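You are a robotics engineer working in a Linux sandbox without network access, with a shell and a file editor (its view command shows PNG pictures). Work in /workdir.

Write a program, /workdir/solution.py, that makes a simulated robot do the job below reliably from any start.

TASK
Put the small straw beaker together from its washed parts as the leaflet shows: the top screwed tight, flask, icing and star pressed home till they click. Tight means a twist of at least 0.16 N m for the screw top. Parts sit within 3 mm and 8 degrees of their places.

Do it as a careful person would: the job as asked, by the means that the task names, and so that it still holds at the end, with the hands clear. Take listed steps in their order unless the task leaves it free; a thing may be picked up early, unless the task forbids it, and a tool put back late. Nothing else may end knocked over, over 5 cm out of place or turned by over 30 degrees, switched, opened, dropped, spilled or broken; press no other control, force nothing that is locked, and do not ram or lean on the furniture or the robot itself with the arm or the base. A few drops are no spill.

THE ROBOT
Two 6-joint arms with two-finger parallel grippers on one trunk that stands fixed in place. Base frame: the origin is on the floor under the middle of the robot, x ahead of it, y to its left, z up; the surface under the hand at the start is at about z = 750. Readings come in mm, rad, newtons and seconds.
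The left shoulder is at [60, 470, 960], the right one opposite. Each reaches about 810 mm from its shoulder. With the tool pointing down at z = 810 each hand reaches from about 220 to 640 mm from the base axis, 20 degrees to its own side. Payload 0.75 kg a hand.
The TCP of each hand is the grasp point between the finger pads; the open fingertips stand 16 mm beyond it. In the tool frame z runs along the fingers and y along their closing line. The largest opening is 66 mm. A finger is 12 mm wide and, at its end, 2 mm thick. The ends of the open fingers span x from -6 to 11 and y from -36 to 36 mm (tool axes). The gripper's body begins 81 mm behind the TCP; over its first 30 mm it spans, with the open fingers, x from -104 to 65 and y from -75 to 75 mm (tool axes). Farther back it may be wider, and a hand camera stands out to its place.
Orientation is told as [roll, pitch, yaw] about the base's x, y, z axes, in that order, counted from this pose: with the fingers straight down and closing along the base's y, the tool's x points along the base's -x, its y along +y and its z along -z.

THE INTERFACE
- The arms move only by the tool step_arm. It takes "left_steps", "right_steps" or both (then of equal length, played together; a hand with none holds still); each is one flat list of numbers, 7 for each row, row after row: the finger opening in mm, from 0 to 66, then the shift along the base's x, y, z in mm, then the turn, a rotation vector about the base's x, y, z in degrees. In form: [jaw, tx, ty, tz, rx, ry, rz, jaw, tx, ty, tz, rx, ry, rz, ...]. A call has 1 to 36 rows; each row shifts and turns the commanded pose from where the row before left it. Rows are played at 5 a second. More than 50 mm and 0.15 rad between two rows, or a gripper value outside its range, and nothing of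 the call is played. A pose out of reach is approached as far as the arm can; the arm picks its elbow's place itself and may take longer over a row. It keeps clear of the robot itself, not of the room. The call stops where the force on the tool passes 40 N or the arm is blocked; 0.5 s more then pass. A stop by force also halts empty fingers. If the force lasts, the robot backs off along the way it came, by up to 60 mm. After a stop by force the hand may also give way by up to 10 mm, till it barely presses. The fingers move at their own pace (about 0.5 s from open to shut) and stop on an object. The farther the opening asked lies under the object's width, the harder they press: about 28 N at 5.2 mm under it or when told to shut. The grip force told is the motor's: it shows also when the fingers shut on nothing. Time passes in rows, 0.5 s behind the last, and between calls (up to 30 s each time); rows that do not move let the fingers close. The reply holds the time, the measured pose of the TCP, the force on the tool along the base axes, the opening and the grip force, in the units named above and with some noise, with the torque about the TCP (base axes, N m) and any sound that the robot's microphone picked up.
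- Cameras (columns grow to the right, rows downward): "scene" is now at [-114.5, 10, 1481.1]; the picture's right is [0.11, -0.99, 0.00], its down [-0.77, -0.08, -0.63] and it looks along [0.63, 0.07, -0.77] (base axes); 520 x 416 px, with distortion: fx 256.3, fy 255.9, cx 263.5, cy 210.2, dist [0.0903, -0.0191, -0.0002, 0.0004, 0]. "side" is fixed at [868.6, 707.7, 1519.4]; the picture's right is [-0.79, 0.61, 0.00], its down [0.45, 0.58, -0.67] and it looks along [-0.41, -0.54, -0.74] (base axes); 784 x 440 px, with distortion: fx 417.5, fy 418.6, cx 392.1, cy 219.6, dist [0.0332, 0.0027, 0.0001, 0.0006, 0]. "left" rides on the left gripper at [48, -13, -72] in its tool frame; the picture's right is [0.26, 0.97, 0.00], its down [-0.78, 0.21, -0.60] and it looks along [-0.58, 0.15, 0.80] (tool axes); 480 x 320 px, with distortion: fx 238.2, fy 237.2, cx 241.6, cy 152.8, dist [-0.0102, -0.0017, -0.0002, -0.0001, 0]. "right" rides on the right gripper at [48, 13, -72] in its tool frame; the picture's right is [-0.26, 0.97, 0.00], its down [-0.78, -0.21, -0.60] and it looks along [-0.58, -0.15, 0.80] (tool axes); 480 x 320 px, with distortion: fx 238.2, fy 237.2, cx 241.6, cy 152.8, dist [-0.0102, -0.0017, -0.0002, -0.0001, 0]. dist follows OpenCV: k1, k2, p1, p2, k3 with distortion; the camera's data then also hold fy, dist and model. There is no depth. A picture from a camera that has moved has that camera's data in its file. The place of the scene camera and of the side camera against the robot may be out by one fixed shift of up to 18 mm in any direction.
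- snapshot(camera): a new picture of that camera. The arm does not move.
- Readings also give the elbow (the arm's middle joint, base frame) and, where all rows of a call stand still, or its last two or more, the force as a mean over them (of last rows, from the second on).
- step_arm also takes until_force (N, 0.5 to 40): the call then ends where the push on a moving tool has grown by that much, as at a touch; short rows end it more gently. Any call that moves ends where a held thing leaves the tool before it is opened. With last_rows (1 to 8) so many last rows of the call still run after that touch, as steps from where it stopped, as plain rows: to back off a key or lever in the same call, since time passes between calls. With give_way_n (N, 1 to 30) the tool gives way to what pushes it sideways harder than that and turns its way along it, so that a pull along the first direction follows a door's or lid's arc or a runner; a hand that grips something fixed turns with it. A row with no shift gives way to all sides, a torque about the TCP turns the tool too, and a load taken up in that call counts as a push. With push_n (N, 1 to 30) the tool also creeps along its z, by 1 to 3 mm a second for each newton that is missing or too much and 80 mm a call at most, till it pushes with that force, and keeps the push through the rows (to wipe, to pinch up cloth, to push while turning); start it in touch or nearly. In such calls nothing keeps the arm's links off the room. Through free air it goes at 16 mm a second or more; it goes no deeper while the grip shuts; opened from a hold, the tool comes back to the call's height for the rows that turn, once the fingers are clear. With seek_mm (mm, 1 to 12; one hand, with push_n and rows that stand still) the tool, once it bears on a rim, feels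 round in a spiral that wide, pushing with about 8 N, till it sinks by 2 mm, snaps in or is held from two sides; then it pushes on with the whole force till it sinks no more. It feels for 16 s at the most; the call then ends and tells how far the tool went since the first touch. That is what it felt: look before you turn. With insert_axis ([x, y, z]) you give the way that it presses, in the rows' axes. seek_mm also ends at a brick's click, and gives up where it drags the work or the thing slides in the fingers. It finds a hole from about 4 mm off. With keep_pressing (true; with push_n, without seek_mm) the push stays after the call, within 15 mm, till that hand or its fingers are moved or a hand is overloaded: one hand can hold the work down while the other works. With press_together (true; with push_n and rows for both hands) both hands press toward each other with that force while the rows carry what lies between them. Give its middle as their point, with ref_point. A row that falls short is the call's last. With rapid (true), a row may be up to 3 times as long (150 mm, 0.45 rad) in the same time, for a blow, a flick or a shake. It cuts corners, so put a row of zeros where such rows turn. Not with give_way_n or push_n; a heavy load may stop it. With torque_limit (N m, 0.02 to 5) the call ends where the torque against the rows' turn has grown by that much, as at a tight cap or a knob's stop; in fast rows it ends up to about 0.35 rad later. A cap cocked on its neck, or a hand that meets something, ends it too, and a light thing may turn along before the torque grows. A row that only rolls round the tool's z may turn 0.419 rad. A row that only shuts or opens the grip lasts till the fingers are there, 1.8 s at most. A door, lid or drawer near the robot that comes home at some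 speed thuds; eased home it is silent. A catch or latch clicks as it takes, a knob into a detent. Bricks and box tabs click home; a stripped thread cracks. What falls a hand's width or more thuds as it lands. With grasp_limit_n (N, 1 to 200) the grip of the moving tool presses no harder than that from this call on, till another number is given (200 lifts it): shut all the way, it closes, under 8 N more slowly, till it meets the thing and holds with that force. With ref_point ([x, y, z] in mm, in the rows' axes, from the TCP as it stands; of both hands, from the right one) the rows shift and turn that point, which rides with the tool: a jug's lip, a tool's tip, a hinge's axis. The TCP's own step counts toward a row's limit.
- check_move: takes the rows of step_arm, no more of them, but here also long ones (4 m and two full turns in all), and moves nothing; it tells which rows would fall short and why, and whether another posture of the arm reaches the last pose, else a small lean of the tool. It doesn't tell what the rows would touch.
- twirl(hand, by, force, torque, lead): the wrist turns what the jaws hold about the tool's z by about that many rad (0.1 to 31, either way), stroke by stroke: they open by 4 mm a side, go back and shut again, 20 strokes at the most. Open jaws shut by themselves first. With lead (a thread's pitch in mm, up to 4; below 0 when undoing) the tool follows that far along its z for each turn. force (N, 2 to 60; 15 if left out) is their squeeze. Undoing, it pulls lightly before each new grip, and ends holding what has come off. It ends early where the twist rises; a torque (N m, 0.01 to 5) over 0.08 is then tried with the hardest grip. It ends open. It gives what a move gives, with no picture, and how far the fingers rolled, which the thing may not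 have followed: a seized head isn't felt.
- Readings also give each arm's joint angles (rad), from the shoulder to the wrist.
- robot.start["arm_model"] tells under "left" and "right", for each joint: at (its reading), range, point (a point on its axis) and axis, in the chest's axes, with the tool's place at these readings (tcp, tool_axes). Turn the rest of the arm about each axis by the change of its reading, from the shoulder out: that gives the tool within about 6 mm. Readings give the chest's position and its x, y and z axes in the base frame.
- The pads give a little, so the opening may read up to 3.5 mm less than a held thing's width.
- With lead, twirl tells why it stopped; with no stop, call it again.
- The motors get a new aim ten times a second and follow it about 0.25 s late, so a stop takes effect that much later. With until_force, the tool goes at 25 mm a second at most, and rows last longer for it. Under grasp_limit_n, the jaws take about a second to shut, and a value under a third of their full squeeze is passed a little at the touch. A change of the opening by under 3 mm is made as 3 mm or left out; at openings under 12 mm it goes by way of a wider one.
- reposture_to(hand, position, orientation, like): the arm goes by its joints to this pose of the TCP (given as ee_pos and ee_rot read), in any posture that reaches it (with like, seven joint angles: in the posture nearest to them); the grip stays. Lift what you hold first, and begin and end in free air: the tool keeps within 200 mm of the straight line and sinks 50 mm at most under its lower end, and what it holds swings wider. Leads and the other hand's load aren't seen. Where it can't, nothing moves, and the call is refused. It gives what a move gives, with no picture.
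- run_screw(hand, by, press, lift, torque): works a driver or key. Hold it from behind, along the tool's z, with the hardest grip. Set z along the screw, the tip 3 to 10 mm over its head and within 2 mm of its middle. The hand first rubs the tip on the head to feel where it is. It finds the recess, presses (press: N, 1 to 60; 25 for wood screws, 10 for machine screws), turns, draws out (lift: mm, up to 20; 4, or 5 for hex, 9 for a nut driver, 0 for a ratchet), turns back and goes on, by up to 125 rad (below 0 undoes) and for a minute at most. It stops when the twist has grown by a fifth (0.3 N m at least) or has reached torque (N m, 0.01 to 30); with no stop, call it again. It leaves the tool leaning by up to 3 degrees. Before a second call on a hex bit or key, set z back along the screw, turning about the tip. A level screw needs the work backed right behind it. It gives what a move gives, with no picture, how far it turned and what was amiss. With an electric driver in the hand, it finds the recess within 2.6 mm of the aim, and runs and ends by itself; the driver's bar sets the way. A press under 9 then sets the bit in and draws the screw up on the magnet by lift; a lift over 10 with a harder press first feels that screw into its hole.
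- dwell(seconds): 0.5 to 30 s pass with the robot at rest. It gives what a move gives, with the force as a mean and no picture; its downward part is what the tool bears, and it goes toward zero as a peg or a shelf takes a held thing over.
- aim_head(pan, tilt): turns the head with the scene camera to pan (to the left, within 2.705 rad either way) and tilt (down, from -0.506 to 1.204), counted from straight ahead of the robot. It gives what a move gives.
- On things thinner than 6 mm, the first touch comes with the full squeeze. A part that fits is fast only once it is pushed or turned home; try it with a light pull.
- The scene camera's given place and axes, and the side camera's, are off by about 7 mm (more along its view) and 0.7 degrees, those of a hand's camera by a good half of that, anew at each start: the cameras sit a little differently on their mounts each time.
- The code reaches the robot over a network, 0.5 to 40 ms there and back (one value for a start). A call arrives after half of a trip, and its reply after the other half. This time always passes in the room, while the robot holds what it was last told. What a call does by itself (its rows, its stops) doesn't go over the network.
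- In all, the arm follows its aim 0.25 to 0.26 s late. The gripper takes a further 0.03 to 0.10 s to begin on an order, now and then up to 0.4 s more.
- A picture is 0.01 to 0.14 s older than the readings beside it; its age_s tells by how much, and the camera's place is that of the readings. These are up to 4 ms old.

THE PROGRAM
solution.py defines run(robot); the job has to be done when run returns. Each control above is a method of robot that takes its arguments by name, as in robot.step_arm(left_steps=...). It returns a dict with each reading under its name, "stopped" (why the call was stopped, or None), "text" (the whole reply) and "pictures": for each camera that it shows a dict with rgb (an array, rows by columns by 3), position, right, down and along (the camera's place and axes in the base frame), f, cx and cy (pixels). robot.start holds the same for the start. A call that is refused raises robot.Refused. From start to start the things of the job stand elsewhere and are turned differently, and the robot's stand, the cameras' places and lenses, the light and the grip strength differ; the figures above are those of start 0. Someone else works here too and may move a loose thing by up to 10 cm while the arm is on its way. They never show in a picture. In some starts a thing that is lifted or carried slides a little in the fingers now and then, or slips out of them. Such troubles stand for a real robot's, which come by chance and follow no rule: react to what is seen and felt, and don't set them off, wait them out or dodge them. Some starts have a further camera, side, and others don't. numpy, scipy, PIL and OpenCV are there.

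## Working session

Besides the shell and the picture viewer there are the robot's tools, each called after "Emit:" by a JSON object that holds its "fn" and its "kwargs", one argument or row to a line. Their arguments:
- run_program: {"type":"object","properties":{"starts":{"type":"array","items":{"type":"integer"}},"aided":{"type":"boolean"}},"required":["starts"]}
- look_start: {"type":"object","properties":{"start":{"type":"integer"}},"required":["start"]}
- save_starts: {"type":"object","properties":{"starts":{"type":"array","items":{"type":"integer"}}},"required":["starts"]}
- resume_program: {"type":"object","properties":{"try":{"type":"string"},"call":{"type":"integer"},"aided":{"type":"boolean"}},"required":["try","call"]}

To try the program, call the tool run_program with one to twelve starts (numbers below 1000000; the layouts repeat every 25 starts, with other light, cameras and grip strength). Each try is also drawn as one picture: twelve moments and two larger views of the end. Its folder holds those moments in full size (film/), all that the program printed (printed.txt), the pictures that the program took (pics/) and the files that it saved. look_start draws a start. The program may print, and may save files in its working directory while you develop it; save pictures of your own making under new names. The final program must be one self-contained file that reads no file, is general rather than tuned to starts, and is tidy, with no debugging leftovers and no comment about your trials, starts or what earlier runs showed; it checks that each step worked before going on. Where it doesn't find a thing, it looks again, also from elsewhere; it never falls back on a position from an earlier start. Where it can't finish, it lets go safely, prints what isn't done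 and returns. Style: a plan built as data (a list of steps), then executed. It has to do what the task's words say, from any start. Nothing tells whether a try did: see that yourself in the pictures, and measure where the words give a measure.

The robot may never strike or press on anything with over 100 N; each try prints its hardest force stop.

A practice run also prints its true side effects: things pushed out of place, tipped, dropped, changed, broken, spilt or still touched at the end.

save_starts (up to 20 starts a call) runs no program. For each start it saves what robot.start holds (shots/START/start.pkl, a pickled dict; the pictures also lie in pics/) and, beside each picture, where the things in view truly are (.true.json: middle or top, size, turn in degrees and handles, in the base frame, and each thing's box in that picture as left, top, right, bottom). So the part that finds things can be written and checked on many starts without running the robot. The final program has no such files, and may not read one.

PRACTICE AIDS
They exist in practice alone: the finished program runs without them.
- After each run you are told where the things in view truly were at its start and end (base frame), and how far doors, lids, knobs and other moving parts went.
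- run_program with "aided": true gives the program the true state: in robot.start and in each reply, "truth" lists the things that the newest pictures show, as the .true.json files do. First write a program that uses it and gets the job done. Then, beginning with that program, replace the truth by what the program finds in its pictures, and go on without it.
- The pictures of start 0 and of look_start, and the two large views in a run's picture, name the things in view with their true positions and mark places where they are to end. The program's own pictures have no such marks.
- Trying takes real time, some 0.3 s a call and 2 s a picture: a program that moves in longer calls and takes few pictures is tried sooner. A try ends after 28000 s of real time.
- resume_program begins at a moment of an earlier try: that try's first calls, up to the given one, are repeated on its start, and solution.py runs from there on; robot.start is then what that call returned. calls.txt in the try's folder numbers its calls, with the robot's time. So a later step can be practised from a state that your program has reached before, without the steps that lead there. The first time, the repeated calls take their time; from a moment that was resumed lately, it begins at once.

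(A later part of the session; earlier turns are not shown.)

```bash
cd /workdir; cat src/e_motion.py
```

```text
# ---------------------------------------------------------------- moving the arms

JOINT_STIFFNESS = np.array([60, 350, 300, 15, 55, 15]) * 1000.0
JOINT_PLAY = np.array([7, 20, 12, 4, 2, 8]) / 1000.0
LINK_RADIUS = 45.0
PLATFORM_EDGE, PLATFORM_TOP = 186.0, 837.0
PARKED = {hand: joints_for(hand, frame((270, 440 * SIDE[hand], 1020), tool_rotation(-0.3 * SIDE[hand], 0.2))) for hand in HANDS}


class Setback(Exception):
    """Something did not go as planned; the step is taken again from a fresh look."""


class Slip(Setback):
    """What the fingers held has left them."""

    def __init__(self, message, arm):
        super().__init__(message)
        self.arm = arm


def strain(joints):
    """How awkward a posture is: next to a limit, stretched out, or with the wrist nearly straight."""
    if joints is None:
        return np.inf
    slack = np.minimum(joints - JOINT_LOW, JOINT_HIGH - joints)
    slack[1], slack[2], slack[4] = min(slack[1], joints[1] + 0.9), min(slack[2], joints[2] - 0.4), min(slack[4], joints[4] - 0.1)
    if slack.min() < 0.1:
        return np.inf
    return 0.03 * (slack ** -2.0).sum() + 0.15 * joints[3] ** 2 + 0.03 * joints[5] ** 2


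def sag(joints):
    """How far the arm's weight bends its joints."""
    return np.array([0, 0.015, 0.01, 0, 0, 0])


def way_in(tool):
    """The direction in which a hand comes to its grasp: along its own axis, but steeper if that leans little."""
    return unit(tool[:3, 2] * [1, 1, 1.6])


def backed_off(tool, distance):
    return shifted(tool, -distance * way_in(tool))


def finger_distance(points, opening):
    """About how far points in the tool's frame are from the fingers."""
    x, y, z = points.T
    back, side = FINGER_TIP - z, np.abs(y) - opening / 2
    beyond = np.array([np.maximum(-back, back - 98),
                       np.maximum(-side, np.maximum(0.92 * (side - 1.8 - 0.44 * back), side - 28)),
                       np.maximum(np.maximum(0.94 * (-2.5 - 0.36 * back - x), 0.97 * (x - 9 - 0.24 * back)), np.abs(x) - 29)])
    return np.linalg.norm(np.maximum(beyond, 0), axis=0) + np.minimum(beyond.max(0), 0)


def box_distance(points):
    beyond = np.abs(points[:, None] - HAND_BOXES.mean(1)) - np.diff(HAND_BOXES, axis=1)[:, 0] / 2
    return (np.linalg.norm(np.maximum(beyond, 0), axis=2) + np.minimum(beyond.max(2), 0)).min(1)


def link_distance(points, start, end):
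    along = np.clip((points - start) @ (end - start) / ((end - start) @ (end - start)), 0, 1)
    return np.linalg.norm(points - start - along[:, None] * (end - start), axis=1) - LINK_RADIUS


def hand_corners(opening):
    tips = [(x, y * (opening / 2 + 1.8), FINGER_TIP) for x in (-2.5, 9) for y in (-1, 1)]
    knuckles = [(x, y * (opening / 2 + 28), -44) for x in (-29, 29) for y in (-1, 1)]
    return np.vstack([tips, knuckles, HAND_PIECES[0].mesh.vertices])


def headroom(points):
    """How high the lowest of the points is over the table or the robot's platform."""
    over_platform = np.maximum(points[:, 2] - PLATFORM_TOP, points[:, 0] - PLATFORM_EDGE)
    return min(points[:, 2].min() - TABLE, over_platform.min())


class Room:
    """Points of everything that an arm has to keep clear of."""
    CELL, FAR = 24.0, 40.0

    def __init__(self, clouds):
        self.points = np.vstack([*clouds, (0, 0, -1000)])
        cells, self.cell_of = np.unique(np.round(self.points / self.CELL), axis=0, return_inverse=True)
        self.cells, self.tree = cells * self.CELL, cKDTree(self.points)

    def gap(self, arm, joints, opening, load=None):
        """The least distance of the hand, the forearm and a load in the tool's frame from the points."""
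        tool, elbow, wrist = arm.links(joints)

        def distance(points):
            local = apply(inverse(tool), points)
            bulky = np.minimum(box_distance(local), link_distance(points, elbow, wrist))
            return np.minimum(finger_distance(local, opening), bulky - np.clip(0.65 * bulky, 0, 6))

        rough = distance(self.cells)
        near = self.points[(rough < min(rough.min() + self.CELL, self.FAR) + self.CELL)[self.cell_of.ravel()]]
        gap = min(distance(near).min(initial=self.FAR), headroom(apply(tool, hand_corners(opening))))
        if load is not None:
            carried = apply(tool, load)
            gap = min(gap, headroom(carried), self.tree.query(carried, distance_upper_bound=self.FAR)[0].min())
        return gap

    def hides(self, eye, point, spare):
        """Whether something stands between the eye and the last stretch before the point."""
        ray = point + np.arange(spare, np.linalg.norm(eye - point), 6)[:, None] * unit(eye - point)
        return self.tree.query(ray, distance_upper_bound=10)[0].min(initial=10) < 10 or headroom(ray) < 25


class Arm:
    """One arm: its calibration, what it was last told, and what it holds."""

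    def __init__(self, rig, hand):
        self.rig, self.hand = rig, hand
        self.calibration = Calibration(hand)
        self.aim, self.slack, self.jaw = self.joints, np.zeros(6), OPEN
        self.way, self.drag = np.zeros(3), 0.0
        self.held = self.hold = None
        self.steadying = False

    @property
    def posture(self):
        reading, hand = self.rig.reading, self.hand
        rotation = Rotation.from_euler("xyz", reading[f"{hand}_ee_rot"]).as_matrix() @ TOOL_DOWN
        return Posture(frame(reading[f"{hand}_ee_pos"], rotation), np.delete(reading[f"{hand}_joint angles"], 2),
                       reading[f"{hand}_width"])

    @property
    def joints(self):
        posture = self.posture
        exact = joints_for(self.hand, posture.pose)
        return exact if exact is not None and np.abs(exact - posture.joints).max() < 0.03 else posture.joints

    @property
    def pose(self):
        return self.calibration.tool(self.posture)

    @property
    def force(self):
        return np.array(self.rig.reading[f"{self.hand}_ft_force"])

    @property
    def held_pose(self):
        return self.pose @ self.held.pose

    @property
    def load(self):
        return None if self.held is None else apply(self.held.pose, self.held.part.sparse)

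    def links(self, joints):
        tool, elbow, wrist = forward(self.hand, joints + self.calibration.zeros())
        base = self.calibration.base()
        return base @ tool, apply(base, elbow), apply(base, wrist)

    def solve(self, pose):
        joints = joints_for(self.hand, inverse(self.calibration.base()) @ pose)
        return None if joints is None else joints - self.calibration.zeros()

    def cloud(self, joints=None):
        """Points of the hand, its load and the forearm, as the other arm has to respect them."""
        tool, elbow, wrist = self.links(self.joints if joints is None else joints)
        pieces = [HAND_PIECES[side].sparse + side * self.posture.width / 2 * Y for side in (-1, 0, 1)]
        pieces += [] if self.held is None else [self.load]
        girth = LINK_RADIUS * np.vstack([np.eye(3), -np.eye(3)])
        return np.vstack([apply(tool, np.vstack(pieces)), *(np.linspace(elbow, wrist, 12) + out for out in girth)])

    def follow(self, postures, pace=40.0, rest=0, **options):
        """Moves by the joints through the postures, at most pace mm a row."""
        poses = [forward(self.hand, self.aim)[0]]
        for start, end in zip([self.aim, *postures], postures):
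            probes = [forward(self.hand, joints)[0] for joints in np.linspace(start, end, 9)]
            need = max(max(np.linalg.norm(b[:3, 3] - a[:3, 3]) / pace,
                           np.linalg.norm(rotvec_of(b[:3, :3] @ a[:3, :3].T)) / 0.14) for a, b in zip(probes, probes[1:]))
            count = int(max(8 * need, np.abs(end - start).max() / 0.16)) + 1
            poses += [forward(self.hand, joints)[0] for joints in np.linspace(start, end, count + 1)[1:]]
            self.aim, self.slack = end, np.clip(self.slack + end - start, -JOINT_PLAY / 2, JOINT_PLAY / 2)
        poses += poses[-1:] * rest
        rows = [[self.jaw, *(b - a)[:3, 3], *rotvec_of(b[:3, :3] @ a[:3, :3].T) / DEG] for a, b in zip(poses, poses[1:])]
        for first in range(0, len(rows), 36):
            steps = {f"{self.hand}_steps": np.ravel(rows[first:first + 36]).tolist()}
            reply = self.rig.call("step_arm", **steps, **options)
            if reply["stopped"]:
                self.aim = self.joints
                message = f"the {self.hand} arm was stopped: {reply['stopped']}"
                raise Slip(message, self) if "left the tool" in message else Setback(message)

    def settle(self):
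        """Tells the arm outright the pose that it stands in, so that later rows count from a known one."""
        joints = self.joints
        pose = forward(self.hand, joints - sag(joints))[0]
        self.rig.call("reposture_to", hand=self.hand, position=pose[:3, 3].tolist(), like=np.insert(joints, 2, 0).tolist(),
                      orientation=Rotation.from_matrix(pose[:3, :3] @ TOOL_DOWN).as_euler("xyz").tolist())
        self.aim = joints - sag(joints)

    def set_jaw(self, opening, squeeze=200):
        self.jaw = float(opening)
        self.follow([], rest=3, grasp_limit_n=squeeze)

    def nudge(self, point, shift, twist=np.zeros(3), push=np.zeros(3)):
        """Shifts the aim, turns it about a point of the tool and adds a push there, taking up the joints' play."""
        aim = self.links(self.aim)[0]
        rotation = turn(twist) @ aim[:3, :3]
        joints = self.solve(frame(apply(aim, point) + shift - rotation @ point, rotation))
        if joints is None or np.abs(joints - self.aim).max() > 0.6:
            raise Setback(f"the {self.hand} arm is at the end of its reach")
        levers = [apply(self.links(self.aim + 1e-4 * joint)[0], point) - apply(aim, point) for joint in np.eye(6)]
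        change = joints - self.aim + 1e4 * np.dot(levers, push) / JOINT_STIFFNESS
        play = (np.sign(change) * JOINT_PLAY / 2 - self.slack) * np.minimum(np.abs(change) / 0.002, 1)
        self.follow([self.aim + change + play], pace=20)

    def miss(self, goal, point, way):
        """How far the point still has to go along the way, how far it is off that line, and the turn to make."""
        pose = self.pose
        miss = apply(goal, point) - apply(pose, point)
        twist = rotvec_of(goal[:3, :3] @ pose[:3, :3].T)
        return miss @ way, miss - (miss @ way) * way, twist * (np.linalg.norm(twist) > 0.7 * DEG)

    def glide(self, goal, way, point=np.zeros(3), within=1.5, pace=20.0, feel=7.0):
        """Steers a point of the tool along a line to the goal; gives the distance left if it met something.

        That is where the push has grown by feel over the drag of the joints, as last felt going this way.
        """
        if way @ self.way < 0.95:
            self.way, self.drag = way, -self.force @ way + 8
        stalled = False
        for _ in range(60):
            ahead, aside, twist = self.miss(goal, point, way)
            off = np.linalg.norm(aside)
            note(f"   glide ahead {ahead:.1f} off {np.round(aside, 1)} twist {np.linalg.norm(twist) / DEG:.1f} push {-self.force @ way:.1f}")  #dbg
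            if ahead < 0.7 and off < within:
                break
            step = np.clip(0.7 * (ahead - 1), 1.0, pace)
            if stalled:
                self.nudge(point, step * way)
            else:
                step *= ahead >= 0.7 and off < within + 0.25 * ahead
                self.nudge(point, 0.7 * aside + step * way, 0.5 * twist)
            left, push = self.miss(goal, point, way)[0], -self.force @ way
            stalled = step > 0 and left > 0.7 and ahead - left < 0.3 * step
            freely = ahead - left > max(0.7 * step, 0.8)
            if push > self.drag + feel * (1 + freely):
                self.nudge(point, -0.5 * step * way)
                note(f"   met at {left:.1f} push {push:.1f} free {self.drag:.1f}")  #dbg
                return max(left, 0.1)
            if freely:
                self.drag = min(push, self.drag + 1)
        return 0.0

    def press(self, goal, point, force):
        """Pushes a point of the tool straight down, ever harder, till a click, a slip past the goal or that force."""
        start, added = self.force[2], 0
        while added < 2 * force and self.force[2] < min(start + force, 33) and not self.rig.clicks:
            ahead, aside, twist = self.miss(goal, point, -Z)
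            if ahead < -5:
                break
            self.nudge(point, 0.5 * aside, 0.4 * twist, -3 * Z)
            added += 3
            note(f"   press {added} left {self.miss(goal, point, -Z)[0]:.1f} off {np.round(aside, 1)} force {self.force}")  #dbg
        self.nudge(point, np.zeros(3), push=np.clip(self.force[2] - start, 0, added) * Z)

    def back_away(self):
        """Draws the fingers out the way that they would come in."""
        tool = self.pose
        self.glide(backed_off(tool, 22), -way_in(tool), np.array([FINGER_MIDDLE, 0, FINGER_TIP]), within=4, pace=8, feel=20)
        joints = self.solve(backed_off(tool, 60))
        self.follow([self.raised(self.aim, 30) if strain(joints) == np.inf else joints - sag(joints)], pace=15, rest=1)

    def raised(self, joints, height):
        """A posture with the tool higher, and nearer to the shoulder if need be."""
        pose = self.links(joints)[0]
        inward = unit((SHOULDER[self.hand] - pose[:3, 3]) * [1, 1, 0])
        for pull in (0, 0.3, 0.7):
            higher = self.solve(shifted(pose, height * (Z + pull * inward)))
            if strain(higher) < np.inf and np.abs(higher - joints).max() < 1.2:
                return higher
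        return joints - height / 500 * np.eye(6)[1]

    def route(self, goal, room):
        """Postures that lead to the goal clear of the room, and well above the table between the ends."""
        ends, load, opening = [self.joints, goal], self.load, self.posture.width
        extent = hand_corners(opening) if load is None else np.vstack([hand_corners(opening), load])
        tools = [self.links(joints)[0] for joints in ends]
        gaps = np.array([room.gap(self, joints, opening, load) for joints in ends])
        heights = np.array([headroom(apply(tool, extent)) for tool in tools])

        def clear(start, end):
            count = int(np.abs(end - start) @ [30, 30, 25, 10, 12, 6]) + 2
            for share in np.random.default_rng(0).permutation(np.linspace(0, 1, count)):
                joints = start + share * (end - start)
                tool = self.links(joints)[0]
                away = np.array([(tool - near)[:3, 3] for near in tools])
                floor = min(100, *(heights - 6 + 0.5 * np.linalg.norm(away[:, :2], axis=1)))
                margin = min(22, *(gaps - 3 + 0.12 * np.linalg.norm(away, axis=1)))
                if headroom(apply(tool, extent)) < floor or room.gap(self, joints, opening, load) < margin:
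                    return False
            return True

        if clear(*ends):
            return [goal]
        random, trees = np.random.default_rng(0), [[[end]] for end in ends]
        for attempt in range(500):
            mine, theirs, scale = trees[attempt % 2], trees[1 - attempt % 2], min(attempt / 40, 1)
            path = mine[int(len(mine) * random.random() ** 2)]
            stop = self.raised(path[-1], random.uniform(40 - 40 * scale, 110))
            stop = stop + scale * (random.uniform(0, 0.5) * (PARKED[self.hand] - stop) * (random.random(6) < 0.6)
                                   + random.normal(size=6) * [0.08, 0.06, 0.1, 0.1, 0.1, 0.2])
            if strain(stop) < np.inf and clear(path[-1], stop):
                mine.append([*path, stop])
                for rest in sorted(theirs, key=lambda rest: np.abs(rest[-1] - stop).sum())[:2]:
                    if clear(stop, rest[-1]):
                        return shortened([*path, stop, *rest[::-1]][::1 - attempt % 2 * 2], clear)
        return None


def shortened(path, clear):
    """The stops after the path's start, without those that can be passed by."""
    if len(path) == 1:
        return []
    farthest = next(k for k in range(len(path) - 1, 0, -1) if k == 1 or clear(path[0], path[k]))
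    return [path[farthest], *shortened(path[farthest:], clear)]


class Rig:
    """The robot, its latest readings and what it has heard."""

    def __init__(self, robot):
        self.robot, self.reading, self.clicks = robot, robot.start, 0
        self.arms = {hand: Arm(self, hand) for hand in HANDS}
        for hand, arm in self.arms.items():
            view = self.view(hand, robot.start)
            arm.calibration.told_mount = inverse(arm.posture.pose) @ view.told
            calibrate_mount(view)

    def call(self, control, **arguments):
        try:
            self.reading = getattr(self.robot, control)(**arguments)
        except self.robot.Refused as refusal:
            for arm in self.arms.values():
                arm.aim = arm.joints
            raise Setback(f"{control} was refused: {refusal}") from refusal
        self.listen(self.reading)
        log_reply(self.reading, self, arguments)  #dbg
        return self.reading

    def listen(self, reply):
        self.clicks += any(line.startswith("heard") and ("click" in line or "snap" in line) for line in reply["text"].splitlines())

    def view(self, hand, reply=None):
        reply = reply or self.robot.snapshot(camera=hand)
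        self.listen(reply)
        log_view(self, hand, reply)  #dbg
        return View(hand, reply["pictures"][hand], {name: arm.posture for name, arm in self.arms.items()},
                    {name: arm.calibration for name, arm in self.arms.items()})
```

```bash
cd /workdir; cat src/f_grasp.py; sed -n 1,330p src/g_job.py
```

```text
# ---------------------------------------------------------------- choosing grasps and viewpoints


@dataclass
class Hold:
    """A way to hold a part: its pose in the tool's frame."""
    grip: Grip
    pose: np.ndarray
    lean: float = 0.0
    spin: float = 0.0


@dataclass
class Move:
    """A grasp, and the pose that the part is to be set down in; stopovers are given if that is not yet its place."""
    cost: float
    part: Part
    arm: Arm
    hold: Hold
    opening: float
    place: np.ndarray
    stopovers: list = None


def holds_of(grips):
    for grip in grips:
        for lean, spin in itertools.product(grip.leans, grip.spins):
            rotation = turn(grip.cant * DEG * Y) @ tool_rotation(spin * DEG, lean * DEG)
            contact = [grip.aside, 0, grip.height] + grip.closing * rotation[:, 1]
            tool = frame(contact - rotation @ grip.pad, rotation)
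            yield Hold(grip, inverse(tool), lean, spin)


def best_opening(arm, joints, width, room, extras=(8, 14, 24)):
    """The opening round a part of that width that leaves the most room, and that room."""
    openings = sorted({min(OPEN, width + extra) for extra in extras}, reverse=True)
    gaps = [room.gap(arm, joints, opening) for opening in openings]
    best = int(np.argmax(np.round(gaps)))
    return openings[best], gaps[best]


def best_place(arm, part, hold, places, rise, room, margin=0.8):
    """The cost and the pose of the place that suits the hold best, coming down from rise above it."""
    options, across = [], heading(hold.pose[1, :2])
    for cost, place in places:
        lying = not part.symmetry and abs(place[2, 2]) < 0.99
        for spin in (-across, np.pi - across) if lying else (0,):
            tool = place @ frame(rotation=turn(spin * Z)) @ inverse(hold.pose)
            low, high = arm.solve(tool), arm.solve(shifted(tool, (rise + 15) * Z))
            if max(strain(low), strain(high)) < np.inf and np.abs(high - low).max() < 1.0:
                options.append((cost + max(strain(low), strain(high)), tool @ hold.pose, low, high))
    load = apply(hold.pose, part.sparse)
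    for cost, place, low, high in sorted(options, key=lambda option: option[0]):
        opening = hold.grip.width + (0 if hold.grip.closing else 4)
        if (min(room.gap(arm, joints, opening) for joints in (low, (low + high) / 2)) > margin
                and room.gap(arm, high, opening, load) > 6):
            return cost, place
    return np.inf, None


def placer(part, places, rise, others):
    """best_place for a given arm and hold, worked out once; holds that differ by a round part's spin count as one."""
    room, known = Room(others), {}

    def placing(arm, hold):
        key = (arm.hand, id(hold.grip), hold.lean, hold.spin * bool(part.symmetry))
        if key not in known:
            known[key] = best_place(arm, part, hold, places, rise, room)
        return known[key]

    return placing


def best_grasp(arms, body, grips, others, placing=lambda arm, hold: (0, None), upright=1):
    """The best way to take hold of the body, counting in what placing it will cost; None if there is none.

    upright is how much it matters that the fingers lie along the part's axis.
    """
    options = []
    for hold in holds_of(grips):
        tool = body.pose @ inverse(hold.pose)
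        if tool[2, 2] < 0.05 and abs(tool[2, 1]) < 0.55:
            for arm in arms:
                joints = arm.solve(tool)
                leaning = upright * ((hold.lean / 40) ** 2 + (hold.lean < 0) * 0.5) + (1 - upright) * 3 * (1 + tool[2, 2])
                options.append((hold.grip.cost + leaning + strain(joints) + 12 * tool[2, 1] ** 2, arm, hold, tool, joints))
    own = apply(body.pose, body.part.cloud)
    room, whole = Room(others), Room([*others, own])
    best = Move(np.inf, body.part, None, None, 0, None)
    for cost, arm, hold, tool, joints in sorted(options, key=lambda option: option[0]):
        if cost >= best.cost:
            break
        if strain(arm.solve(backed_off(tool, 60))) == np.inf or whole.gap(arm, joints, hold.grip.width + 6) < 0.3:
            continue
        further, place = placing(arm, hold)
        if cost + further >= best.cost:
            continue
        opening, gap = best_opening(arm, joints, hold.grip.width, whole)
        above = [arm.solve(backed_off(tool, distance)) for distance in (12, 30, 60)]
        gap = min(gap, room.gap(arm, joints, hold.grip.width) + 1, *(whole.gap(arm, each, opening) for each in above))
        if gap >= 0.5 and cost + further + 4 / gap < best.cost:
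            best = Move(cost + further + 4 / gap, body.part, arm, hold, opening, place)
    return best if best.arm else None


def vantages(arm, point, room, elevation, distances):
    """For each heading the best posture from which the arm's camera sees the point: (cost, heading, joints)."""
    camera, found = arm.calibration.mount()[:3, 3], []
    for yaw in np.arange(-180, 180, 15) * DEG:
        options = []
        for ray, slope, distance in itertools.product((18, 28, 38), (-8, 0, 10, 20), distances):
            rotation = tool_rotation(yaw, (90 - elevation - slope - ray) * DEG)
            eye = point - distance * rotation @ [-np.sin(ray * DEG), 0, np.cos(ray * DEG)]
            joints = arm.solve(frame(eye - rotation @ (camera * [1, 0, 1]), rotation))
            options.append((strain(joints) + distance / 50 + (slope / 14) ** 2 + (ray == 18), joints, eye))
        for cost, joints, eye in sorted(options, key=lambda option: option[0]):
            if cost < np.inf and room.gap(arm, joints, OPEN) > 24 and not room.hides(eye, point, 48):
                found.append((cost, yaw, joints))
                break
    return found


def two_vantages(arm, point, room, elevation, distances):
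    """Two postures that see the point from different sides, the nearer one first; none if it is hidden."""
    pairs = [(a[0] + b[0] + 3 / (np.sin(a[1] - b[1]) ** 2 + 0.01), a[2], b[2])
             for a, b in itertools.combinations_with_replacement(vantages(arm, point, room, elevation, distances), 2)]
    return sorted(min(pairs, key=lambda pair: pair[0], default=[])[1:], key=lambda joints: np.abs(joints - arm.joints).sum())


# ---------------------------------------------------------------- the plan


@dataclass
class Step:
    """A part goes down onto another one, or onto the table.

    gate is its height over that one where the two meet, within how well it has to be aimed there, seat
    where it ends, slides how far over the seat the fingers leave it. in_line parts point along the collar's handles.
    """
    part: str
    onto: str = None
    gate: float = 0.0
    within: float = 0.45
    seat: float = 0.0
    slides: float = 0.0
    finish: str = None
    in_line: bool = False


PLAN = [
    Step("boot"),
    Step("flask", "boot", gate=35.3, within=0.8, seat=5, finish="click"),
    Step("band", "flask", gate=108, seat=30.3, slides=70),
    Step("collar", "flask", gate=133, seat=109.5),
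    Step("sieve", "flask", gate=134, within=0.6, seat=38.8, slides=13),
    Step("seal", "sieve", gate=101, seat=97.6, slides=2, finish="square"),
    Step("top", "seal", gate=4.8, within=0.6, seat=-18.4, slides=6, finish="screw"),
    Step("straw", "top", gate=39, seat=-67.5),
    Step("loop", "top", gate=39, seat=27.4, in_line=True),
    Step("icing", "straw", gate=125, seat=100, finish="click"),
    Step("star", "straw", gate=139, seat=119, finish="click", in_line=True),
]
ATTEMPTS = 7


# ---------------------------------------------------------------- the table and what is on it

SURVEY = {  # x, y, z of the hand, and the heading and lean of its fingers in degrees
    "left": [(360, 140, 980, -60, 30), (240, 220, 1020, -20, 0), (470, 220, 980, 40, 30), (510, 300, 1020, 60, 0),
             (510, 540, 1020, -60, 0), (240, 620, 1020, -20, 0)],
    "right": [(280, -60, 1020, 80, 0), (440, -140, 1020, -40, 0), (480, -140, 980, 40, 30), (510, -300, 1020, 60, 0),
              (240, -460, 980, 80, 30), (300, -360, 990, -10, 15)]}
STANDING = (6, 6, 1.0, 0.7 * DEG, 0.7 * DEG, 0.1 * DEG)
SEATED = (0.6, 0.6, 0.4, 0.2 * DEG, 0.2 * DEG, 4 * DEG)
FRESH = (3, 3, 4, 3 * DEG, 3 * DEG, 6 * DEG)
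LESS_SURE = (7, 7, 7, 3, 3, 3)


def around(point, radius):
    return np.maximum(point[:2] - radius, WHOLE_TABLE[0]), np.minimum(point[:2] + radius, WHOLE_TABLE[1])


def steadied(body, before):
    """The body's pose; a round one is spun back about its axis to how it was taken to lie before."""
    pose = body.pose
    if body.part.symmetry:
        return pose
    return frame(pose[:3, 3], swing(before[:3, 2], pose[:3, 2]) @ before[:3, :3])


class Bench:
    """Knows where the things are, looks at them and gets the arms about between them."""

    def __init__(self, robot):
        self.rig = Rig(robot)
        self.arms = list(self.rig.arms.values())
        self.things, self.last_seen, self.built = {}, {}, {}
        self.rounds = itertools.count()

    def other(self, arm):
        return self.rig.arms[OTHER[arm.hand]]

    def free_arms(self):
        return [arm for arm in self.arms if arm.held is None and not arm.steadying]

    def clouds(self, *without):
        return [apply(body.pose, body.part.cloud) for name, body in self.things.items() if name not in without]

    def lose(self, name):
        self.last_seen[name] = self.things.pop(name).pose

    def park(self, arm):
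        self.travel(arm, PARKED[arm.hand])

    def make_way(self, arm, *goals):
        """Parks the other arm if it is near any of the arm's goals."""
        other = self.other(arm)
        room = Room([other.cloud()])
        if other in self.free_arms() and min(room.gap(arm, goal, OPEN, arm.load) for goal in goals) < 18:
            self.park(other)

    def travel(self, arm, goal):
        if strain(goal) == np.inf:
            raise Setback(f"the {arm.hand} arm cannot reach there")
        other, parking = self.other(arm), goal is PARKED[arm.hand]
        if not parking:
            self.make_way(arm, goal)
        path = arm.route(goal, Room([*self.clouds(), other.cloud()]))
        if path is None and other in self.free_arms() and not parking:
            self.park(other)
            path = arm.route(goal, Room([*self.clouds(), other.cloud()]))
        if path is None:
            raise Setback(f"the {arm.hand} arm finds no free way")
        arm.follow([joints - sag(joints) for joints in path], pace=40 if arm.held is None else 30, rest=2)

    def look_round(self):
        """Views of the whole table; each further round takes them from somewhat different places."""
        varied = next(self.rounds)
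        views, random = [], np.random.default_rng(varied)
        for arm in self.free_arms():
            arm.jaw = OPEN
            for station in SURVEY[arm.hand]:
                for attempt in range(30):
                    x, y, z, yaw, lean = station + random.normal(size=5) * [40, 40, 15, 35, 8] * (varied + attempt > 0)
                    joints = arm.solve(frame((x, y, z), tool_rotation(yaw * DEG, lean * DEG)))
                    if strain(joints) < np.inf and z > 960 and Room(self.clouds()).gap(arm, joints, OPEN) > 24:
                        self.travel(arm, joints)
                        views.append(self.rig.view(arm.hand))
                        break
        return views

    def look_at(self, arm, point, elevation, distances=(180, 220, 270, 330), keep_clear=()):
        """Two views of a point, from different sides."""
        views, arm.jaw = [], OPEN
        if self.other(arm) in self.free_arms() and np.linalg.norm(self.other(arm).pose[:3, 3] - point) < 220:
            self.park(self.other(arm))
        room = Room([*self.clouds(), self.other(arm).cloud(), *keep_clear])
        for joints in two_vantages(arm, point, room, elevation, distances):
            self.travel(arm, joints)
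            views.append(self.rig.view(arm.hand))
            views[-1].spread *= LESS_SURE
        return views

    def glance(self, arm):
        """A view from each hand as it stands; the given one's is the surer."""
        views = [self.rig.view(each.hand) for each in (arm, self.other(arm))]
        views[1].spread *= LESS_SURE
        return views

    def nearest_free_arm(self, point):
        return min(self.free_arms(), key=lambda arm: np.linalg.norm(SHOULDER[arm.hand] - point))

    def survey(self):
        """Looks over the whole table, finds the things and calibrates the arms on them."""
        for arm in self.arms:
            arm.settle()
        views = []
        for _ in range(3):
            views += self.look_round()
            self.things = find_things(views)
            if len(self.things) == len(PARTS):
                break

    def identify(self, views, name, area):
        """Looks for a loose or racked part in the views, and notes where it is."""
        racked = name in ON_BOARD and "board" in self.things and locate_racked(views, name, self.things)
        body = racked or locate(views, PARTS[name], self.things, area)
        if body:
            self.things[name] = body
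        return body

    def look_for(self, name):
        """Looks for a part round where it was last, and then all over the table; tells whether it was found."""
        views = []
        if name in self.last_seen:
            point = apply(self.last_seen[name], PARTS[name].mesh.centre) * [1, 1, 0] + (TABLE + 20) * Z
            views = self.look_at(self.nearest_free_arm(point), point, 60, (280, 330, 380))
            if views and self.identify(views, name, around(point, 190)):
                return True
        for _ in range(2):
            views += self.look_round()
            if self.identify(views, name, WHOLE_TABLE):
                return True
        return False

    def measure(self, views, bodies):
        matches = refine(views, bodies, [*self.things.values(), *(arm.held for arm in self.arms if arm.held)])
        sketch(self, views, matches, bodies)  #dbg
        return matches

    def measure_beaker(self, views, *fresh):
        """Measures the beaker as a whole, with parts just put on it and whatever the hands hold.

        Gives the share of the outline that was borne out for the beaker, for its latest part and for each of the others.
        """
        before = self.things["boot"].pose
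        boot = Body(PARTS["boot"], frame(before[:3, 3] * [1, 1, 0] + TABLE * Z), STANDING)
        stand = inverse(frame(before[:3, 3], swing(Z, before[:3, 2])))
        for name in fresh:
            self.things[name] = Body(PARTS[name], stand @ self.things[name].pose, FRESH, base=boot)
        for name, height in self.built.items():
            seat = frame(height * Z, turn(heading(self.things[name].pose[:, 0]) * Z))
            self.things[name] = Body(PARTS[name], seat, SEATED, base=boot)
        self.things["boot"] = boot
        for arm in self.arms:
            arm.held = arm.held and arm.held.anew(HELD)
        beaker = [self.things[name] for name in self.built]
        others = [*(arm.held for arm in self.arms if arm.held), *(self.things[name] for name in fresh)]
        matches = self.measure(views, [*others, *beaker])
        return {"beaker": support(matches, *beaker or others),
                **{body.part.name: support(matches, body) for body in [*beaker[-1:], *others]}}

    def trace_beaker(self, views):
        """Searches the views for the beaker within a hand's width of where it stood; tells whether it is there."""
        before, random = dict(self.things), np.random.default_rng(0)
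        foot = before["boot"].pose[:3, 3] * [1, 1, 0] + TABLE * Z
        known = {name: body for name, body in before.items() if name not in self.built}
        known.update({arm.hand: arm.held for arm in self.arms if arm.held})
        terms = []
        for name in [name for name in ("boot", "flask", "band", "collar", "top", "icing") if name in self.built]:
            points = random.permutation(apply(before[name].pose, PARTS[name].sparse) - foot)[:40]
            terms.append(([Evidence(view, PARTS[name], known.values()) for view in views], points, np.ones(len(points))))
        boot = locate(views, PARTS["boot"], known, around(foot, 130)) if len(terms) == 1 else None
        stand = boot.pose if boot else sweep(terms, (*(foot[:2] - 130), -np.pi / 2), (*(foot[:2] + 130), np.pi / 2))
        self.things.update({name: Body(PARTS[name], stand @ frame(-foot) @ before[name].pose) for name in self.built})
        agreed = [self.measure_beaker(views)["beaker"] for _ in range(2)][-1]
        note(f"  traced beaker to {self.things['boot'].pose[:3, 3].round()} from {foot.round()} {agreed:.2f}")  #dbg
        if agreed < 0.5:
            self.things = before
        return agreed >= 0.5

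    def find_beaker(self, views):
        """Looks for a beaker that is not where it was, in these views or else in wider ones, and has the step taken anew."""
        held, point = [arm.held for arm in self.arms], self.things["boot"].pose[:3, 3] + 50 * Z
        found = self.trace_beaker(views)
        for arm in self.free_arms():
            found = found or self.trace_beaker(self.look_at(arm, point, 40, (300, 350, 400)))
        for arm, body in zip(self.arms, held):
            arm.held = body
        raise Setback("the beaker has been moved" if found else "the beaker is not seen standing")

    def look_in_hand(self, arm):
        """Measures how the part sits in the fingers, where it may have swivelled, slid or given way."""
        view, held, pad = self.rig.view(arm.hand), arm.held, arm.hold.grip.pad
        squashes = {held.x[6], 0.08, 0.16, 0.24} if held.part.soft else {0}
        best = (-1, None)
        for swivel, slide in sorted(itertools.product(range(-36, 37, 12), (0, 5, -4)), key=lambda at: abs(at[0]) + 2 * abs(at[1])):
            moved = frame(pad + slide * Z, turn(swivel * DEG * Y)) @ frame(-pad) @ held.pose
            for squash in squashes:
                guess = Body(held.part, moved, HELD, arm.hand, squash)
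                best = max(best, (support(refine([view], [guess], []), guess), guess), key=lambda pair: pair[0])
            if best[0] > 0.75:
                break
        arm.held = best[1].anew(HELD)
        if support(self.measure([view], [arm.held]), arm.held) < 0.3:
            arm.held = held
            if abs(arm.posture.width - arm.hold.grip.width) > 6 or arm.posture.width < 1:
                raise Slip(f"the {held.part.name} is not in the fingers", arm)

    def free_spots(self, name, room, xs, ys):
        """Points on the table with their distances from other things, where that is more than room."""
        spots = np.array([(x, y, TABLE) for x in range(*xs, 10) for y in range(*ys, 10)])
        gaps = cKDTree(Room(self.clouds(name)).points[:, :2]).query(spots[:, :2])[0]
        return spots[gaps > room], gaps[gaps > room]

    def building_spots(self):
        """Free spots that both hands reach, best first, as (cost, point)."""
        spots, gaps = self.free_spots("boot", 46, (300, 460), (-160, 220))
        reaches = np.sort([np.linalg.norm((spots - SHOULDER[hand])[:, :2], axis=1) for hand in HANDS], axis=0)
        costs = (np.maximum(100 - gaps, 0) / 18) ** 2 + (np.maximum(reaches[1] - 530, 0) / 28) ** 2
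        return [(costs[k], spots[k]) for k in np.argsort(costs) if reaches[0, k] < 550]

    def spare_poses(self, part):
        """The ways that a part can be laid down on a free spot to the left, in the middle or to the right."""
        spots, gaps = self.free_spots(part.name, part.mesh.radius + 15, (300, 560), (-300, 560))
        costs = [np.maximum(part.mesh.radius + 70 - gaps, 0) * 4 + np.linalg.norm(spots[:, :2] - (400, 280 * side), axis=1) / 2
                 for side in (1, 0, -1)]
        return [shifted(resting(part, tilt, yaw * DEG, 0), spots[cost.argmin()])
                for cost in costs if len(cost) for tilt in part.rests for yaw in range(0, 360, 30)]


# ---------------------------------------------------------------- handling the parts

HOVER = 16.0
PINCH = 4.7
HOPS = 4
TWIRL_HEIGHT = 28.0
STEADYING = [Grip(height, 52, 12, 40) for height in (80, 86)]
AWKWARD = 14.0


class Job(Bench):
    """Carries out the steps of the plan."""

    def __init__(self, robot):
        super().__init__(robot)
        self.tight, self.presses, self.setback = False, 0, None

    def places(self, step):
        """The poses that the step's part may end in, with their costs, and how high it has to come in."""
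        if step.onto is None:
            return [(cost, frame(spot, turn(yaw * DEG * Z))) for cost, spot in self.building_spots()[:3]
                    for yaw in range(0, 360, 20)], 40
        onto = self.things[step.onto].pose
        seat = apply(onto, step.gate * Z) + (step.seat + step.slides - step.gate) * Z
        peak = max(apply(self.things[name].pose, PARTS[name].mesh.vertices)[:, 2].max() for name in self.built)
        if step.part == "collar":
            yaws = [(abs(off) / 8, (line + off) * DEG) for line in (0, 180) for off in (0, -15, 15, -30, 30)]
        elif step.in_line:
            yaws = [(0, heading(self.things["collar"].pose[:, 0]) + flip) for flip in (0, np.pi)]
        else:
            yaws = [(0, yaw * DEG) for yaw in range(0, 360, 10)]
        return [(cost, frame(seat, turn(yaw * Z))) for cost, yaw in yaws], peak - seat[2] + HOVER

    def stopovers(self, name, places=None, rise=0):
        """Poses on the table from which a part can be taken again, to one of the places if given, with what that costs."""
        part, others = PARTS[name], self.clouds(name)
        placing = placer(part, places, rise, others) if places else lambda arm, hold: (0, None)
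        moves = [(best_grasp(self.arms, Body(part, pose), part.grips, others, placing), pose) for pose in self.spare_poses(part)]
        return [(move.cost, pose) for move, pose in moves if move]

    def shift(self, name, stopovers, *without, brushing=0.0):
        """The best grasp that takes a part to one of the stopovers, or None; brushing counts the things that much less tall."""
        body = self.things[name]
        others = [cloud - brushing * (cloud - TABLE) * Z for cloud in self.clouds(name, *without)]
        grips = [*body.part.grips, *body.part.shifting]
        move = best_grasp(self.arms, body, grips, others, placer(body.part, stopovers, 30, others), upright=0)
        return move and replace(move, stopovers=stopovers)

    def choose_move(self, step):
        """The grasp for the step's part: straight to its place or, failing a good one, to a better lie on the table.

        If there is neither, the grasp that takes a part out of its way, or at last one with less room to spare.
        """
        body, others = self.things[step.part], self.clouds(step.part)
        places, rise = self.places(step)
        move = best_grasp(self.arms, body, body.part.grips, others, placer(body.part, places, rise, others))
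```

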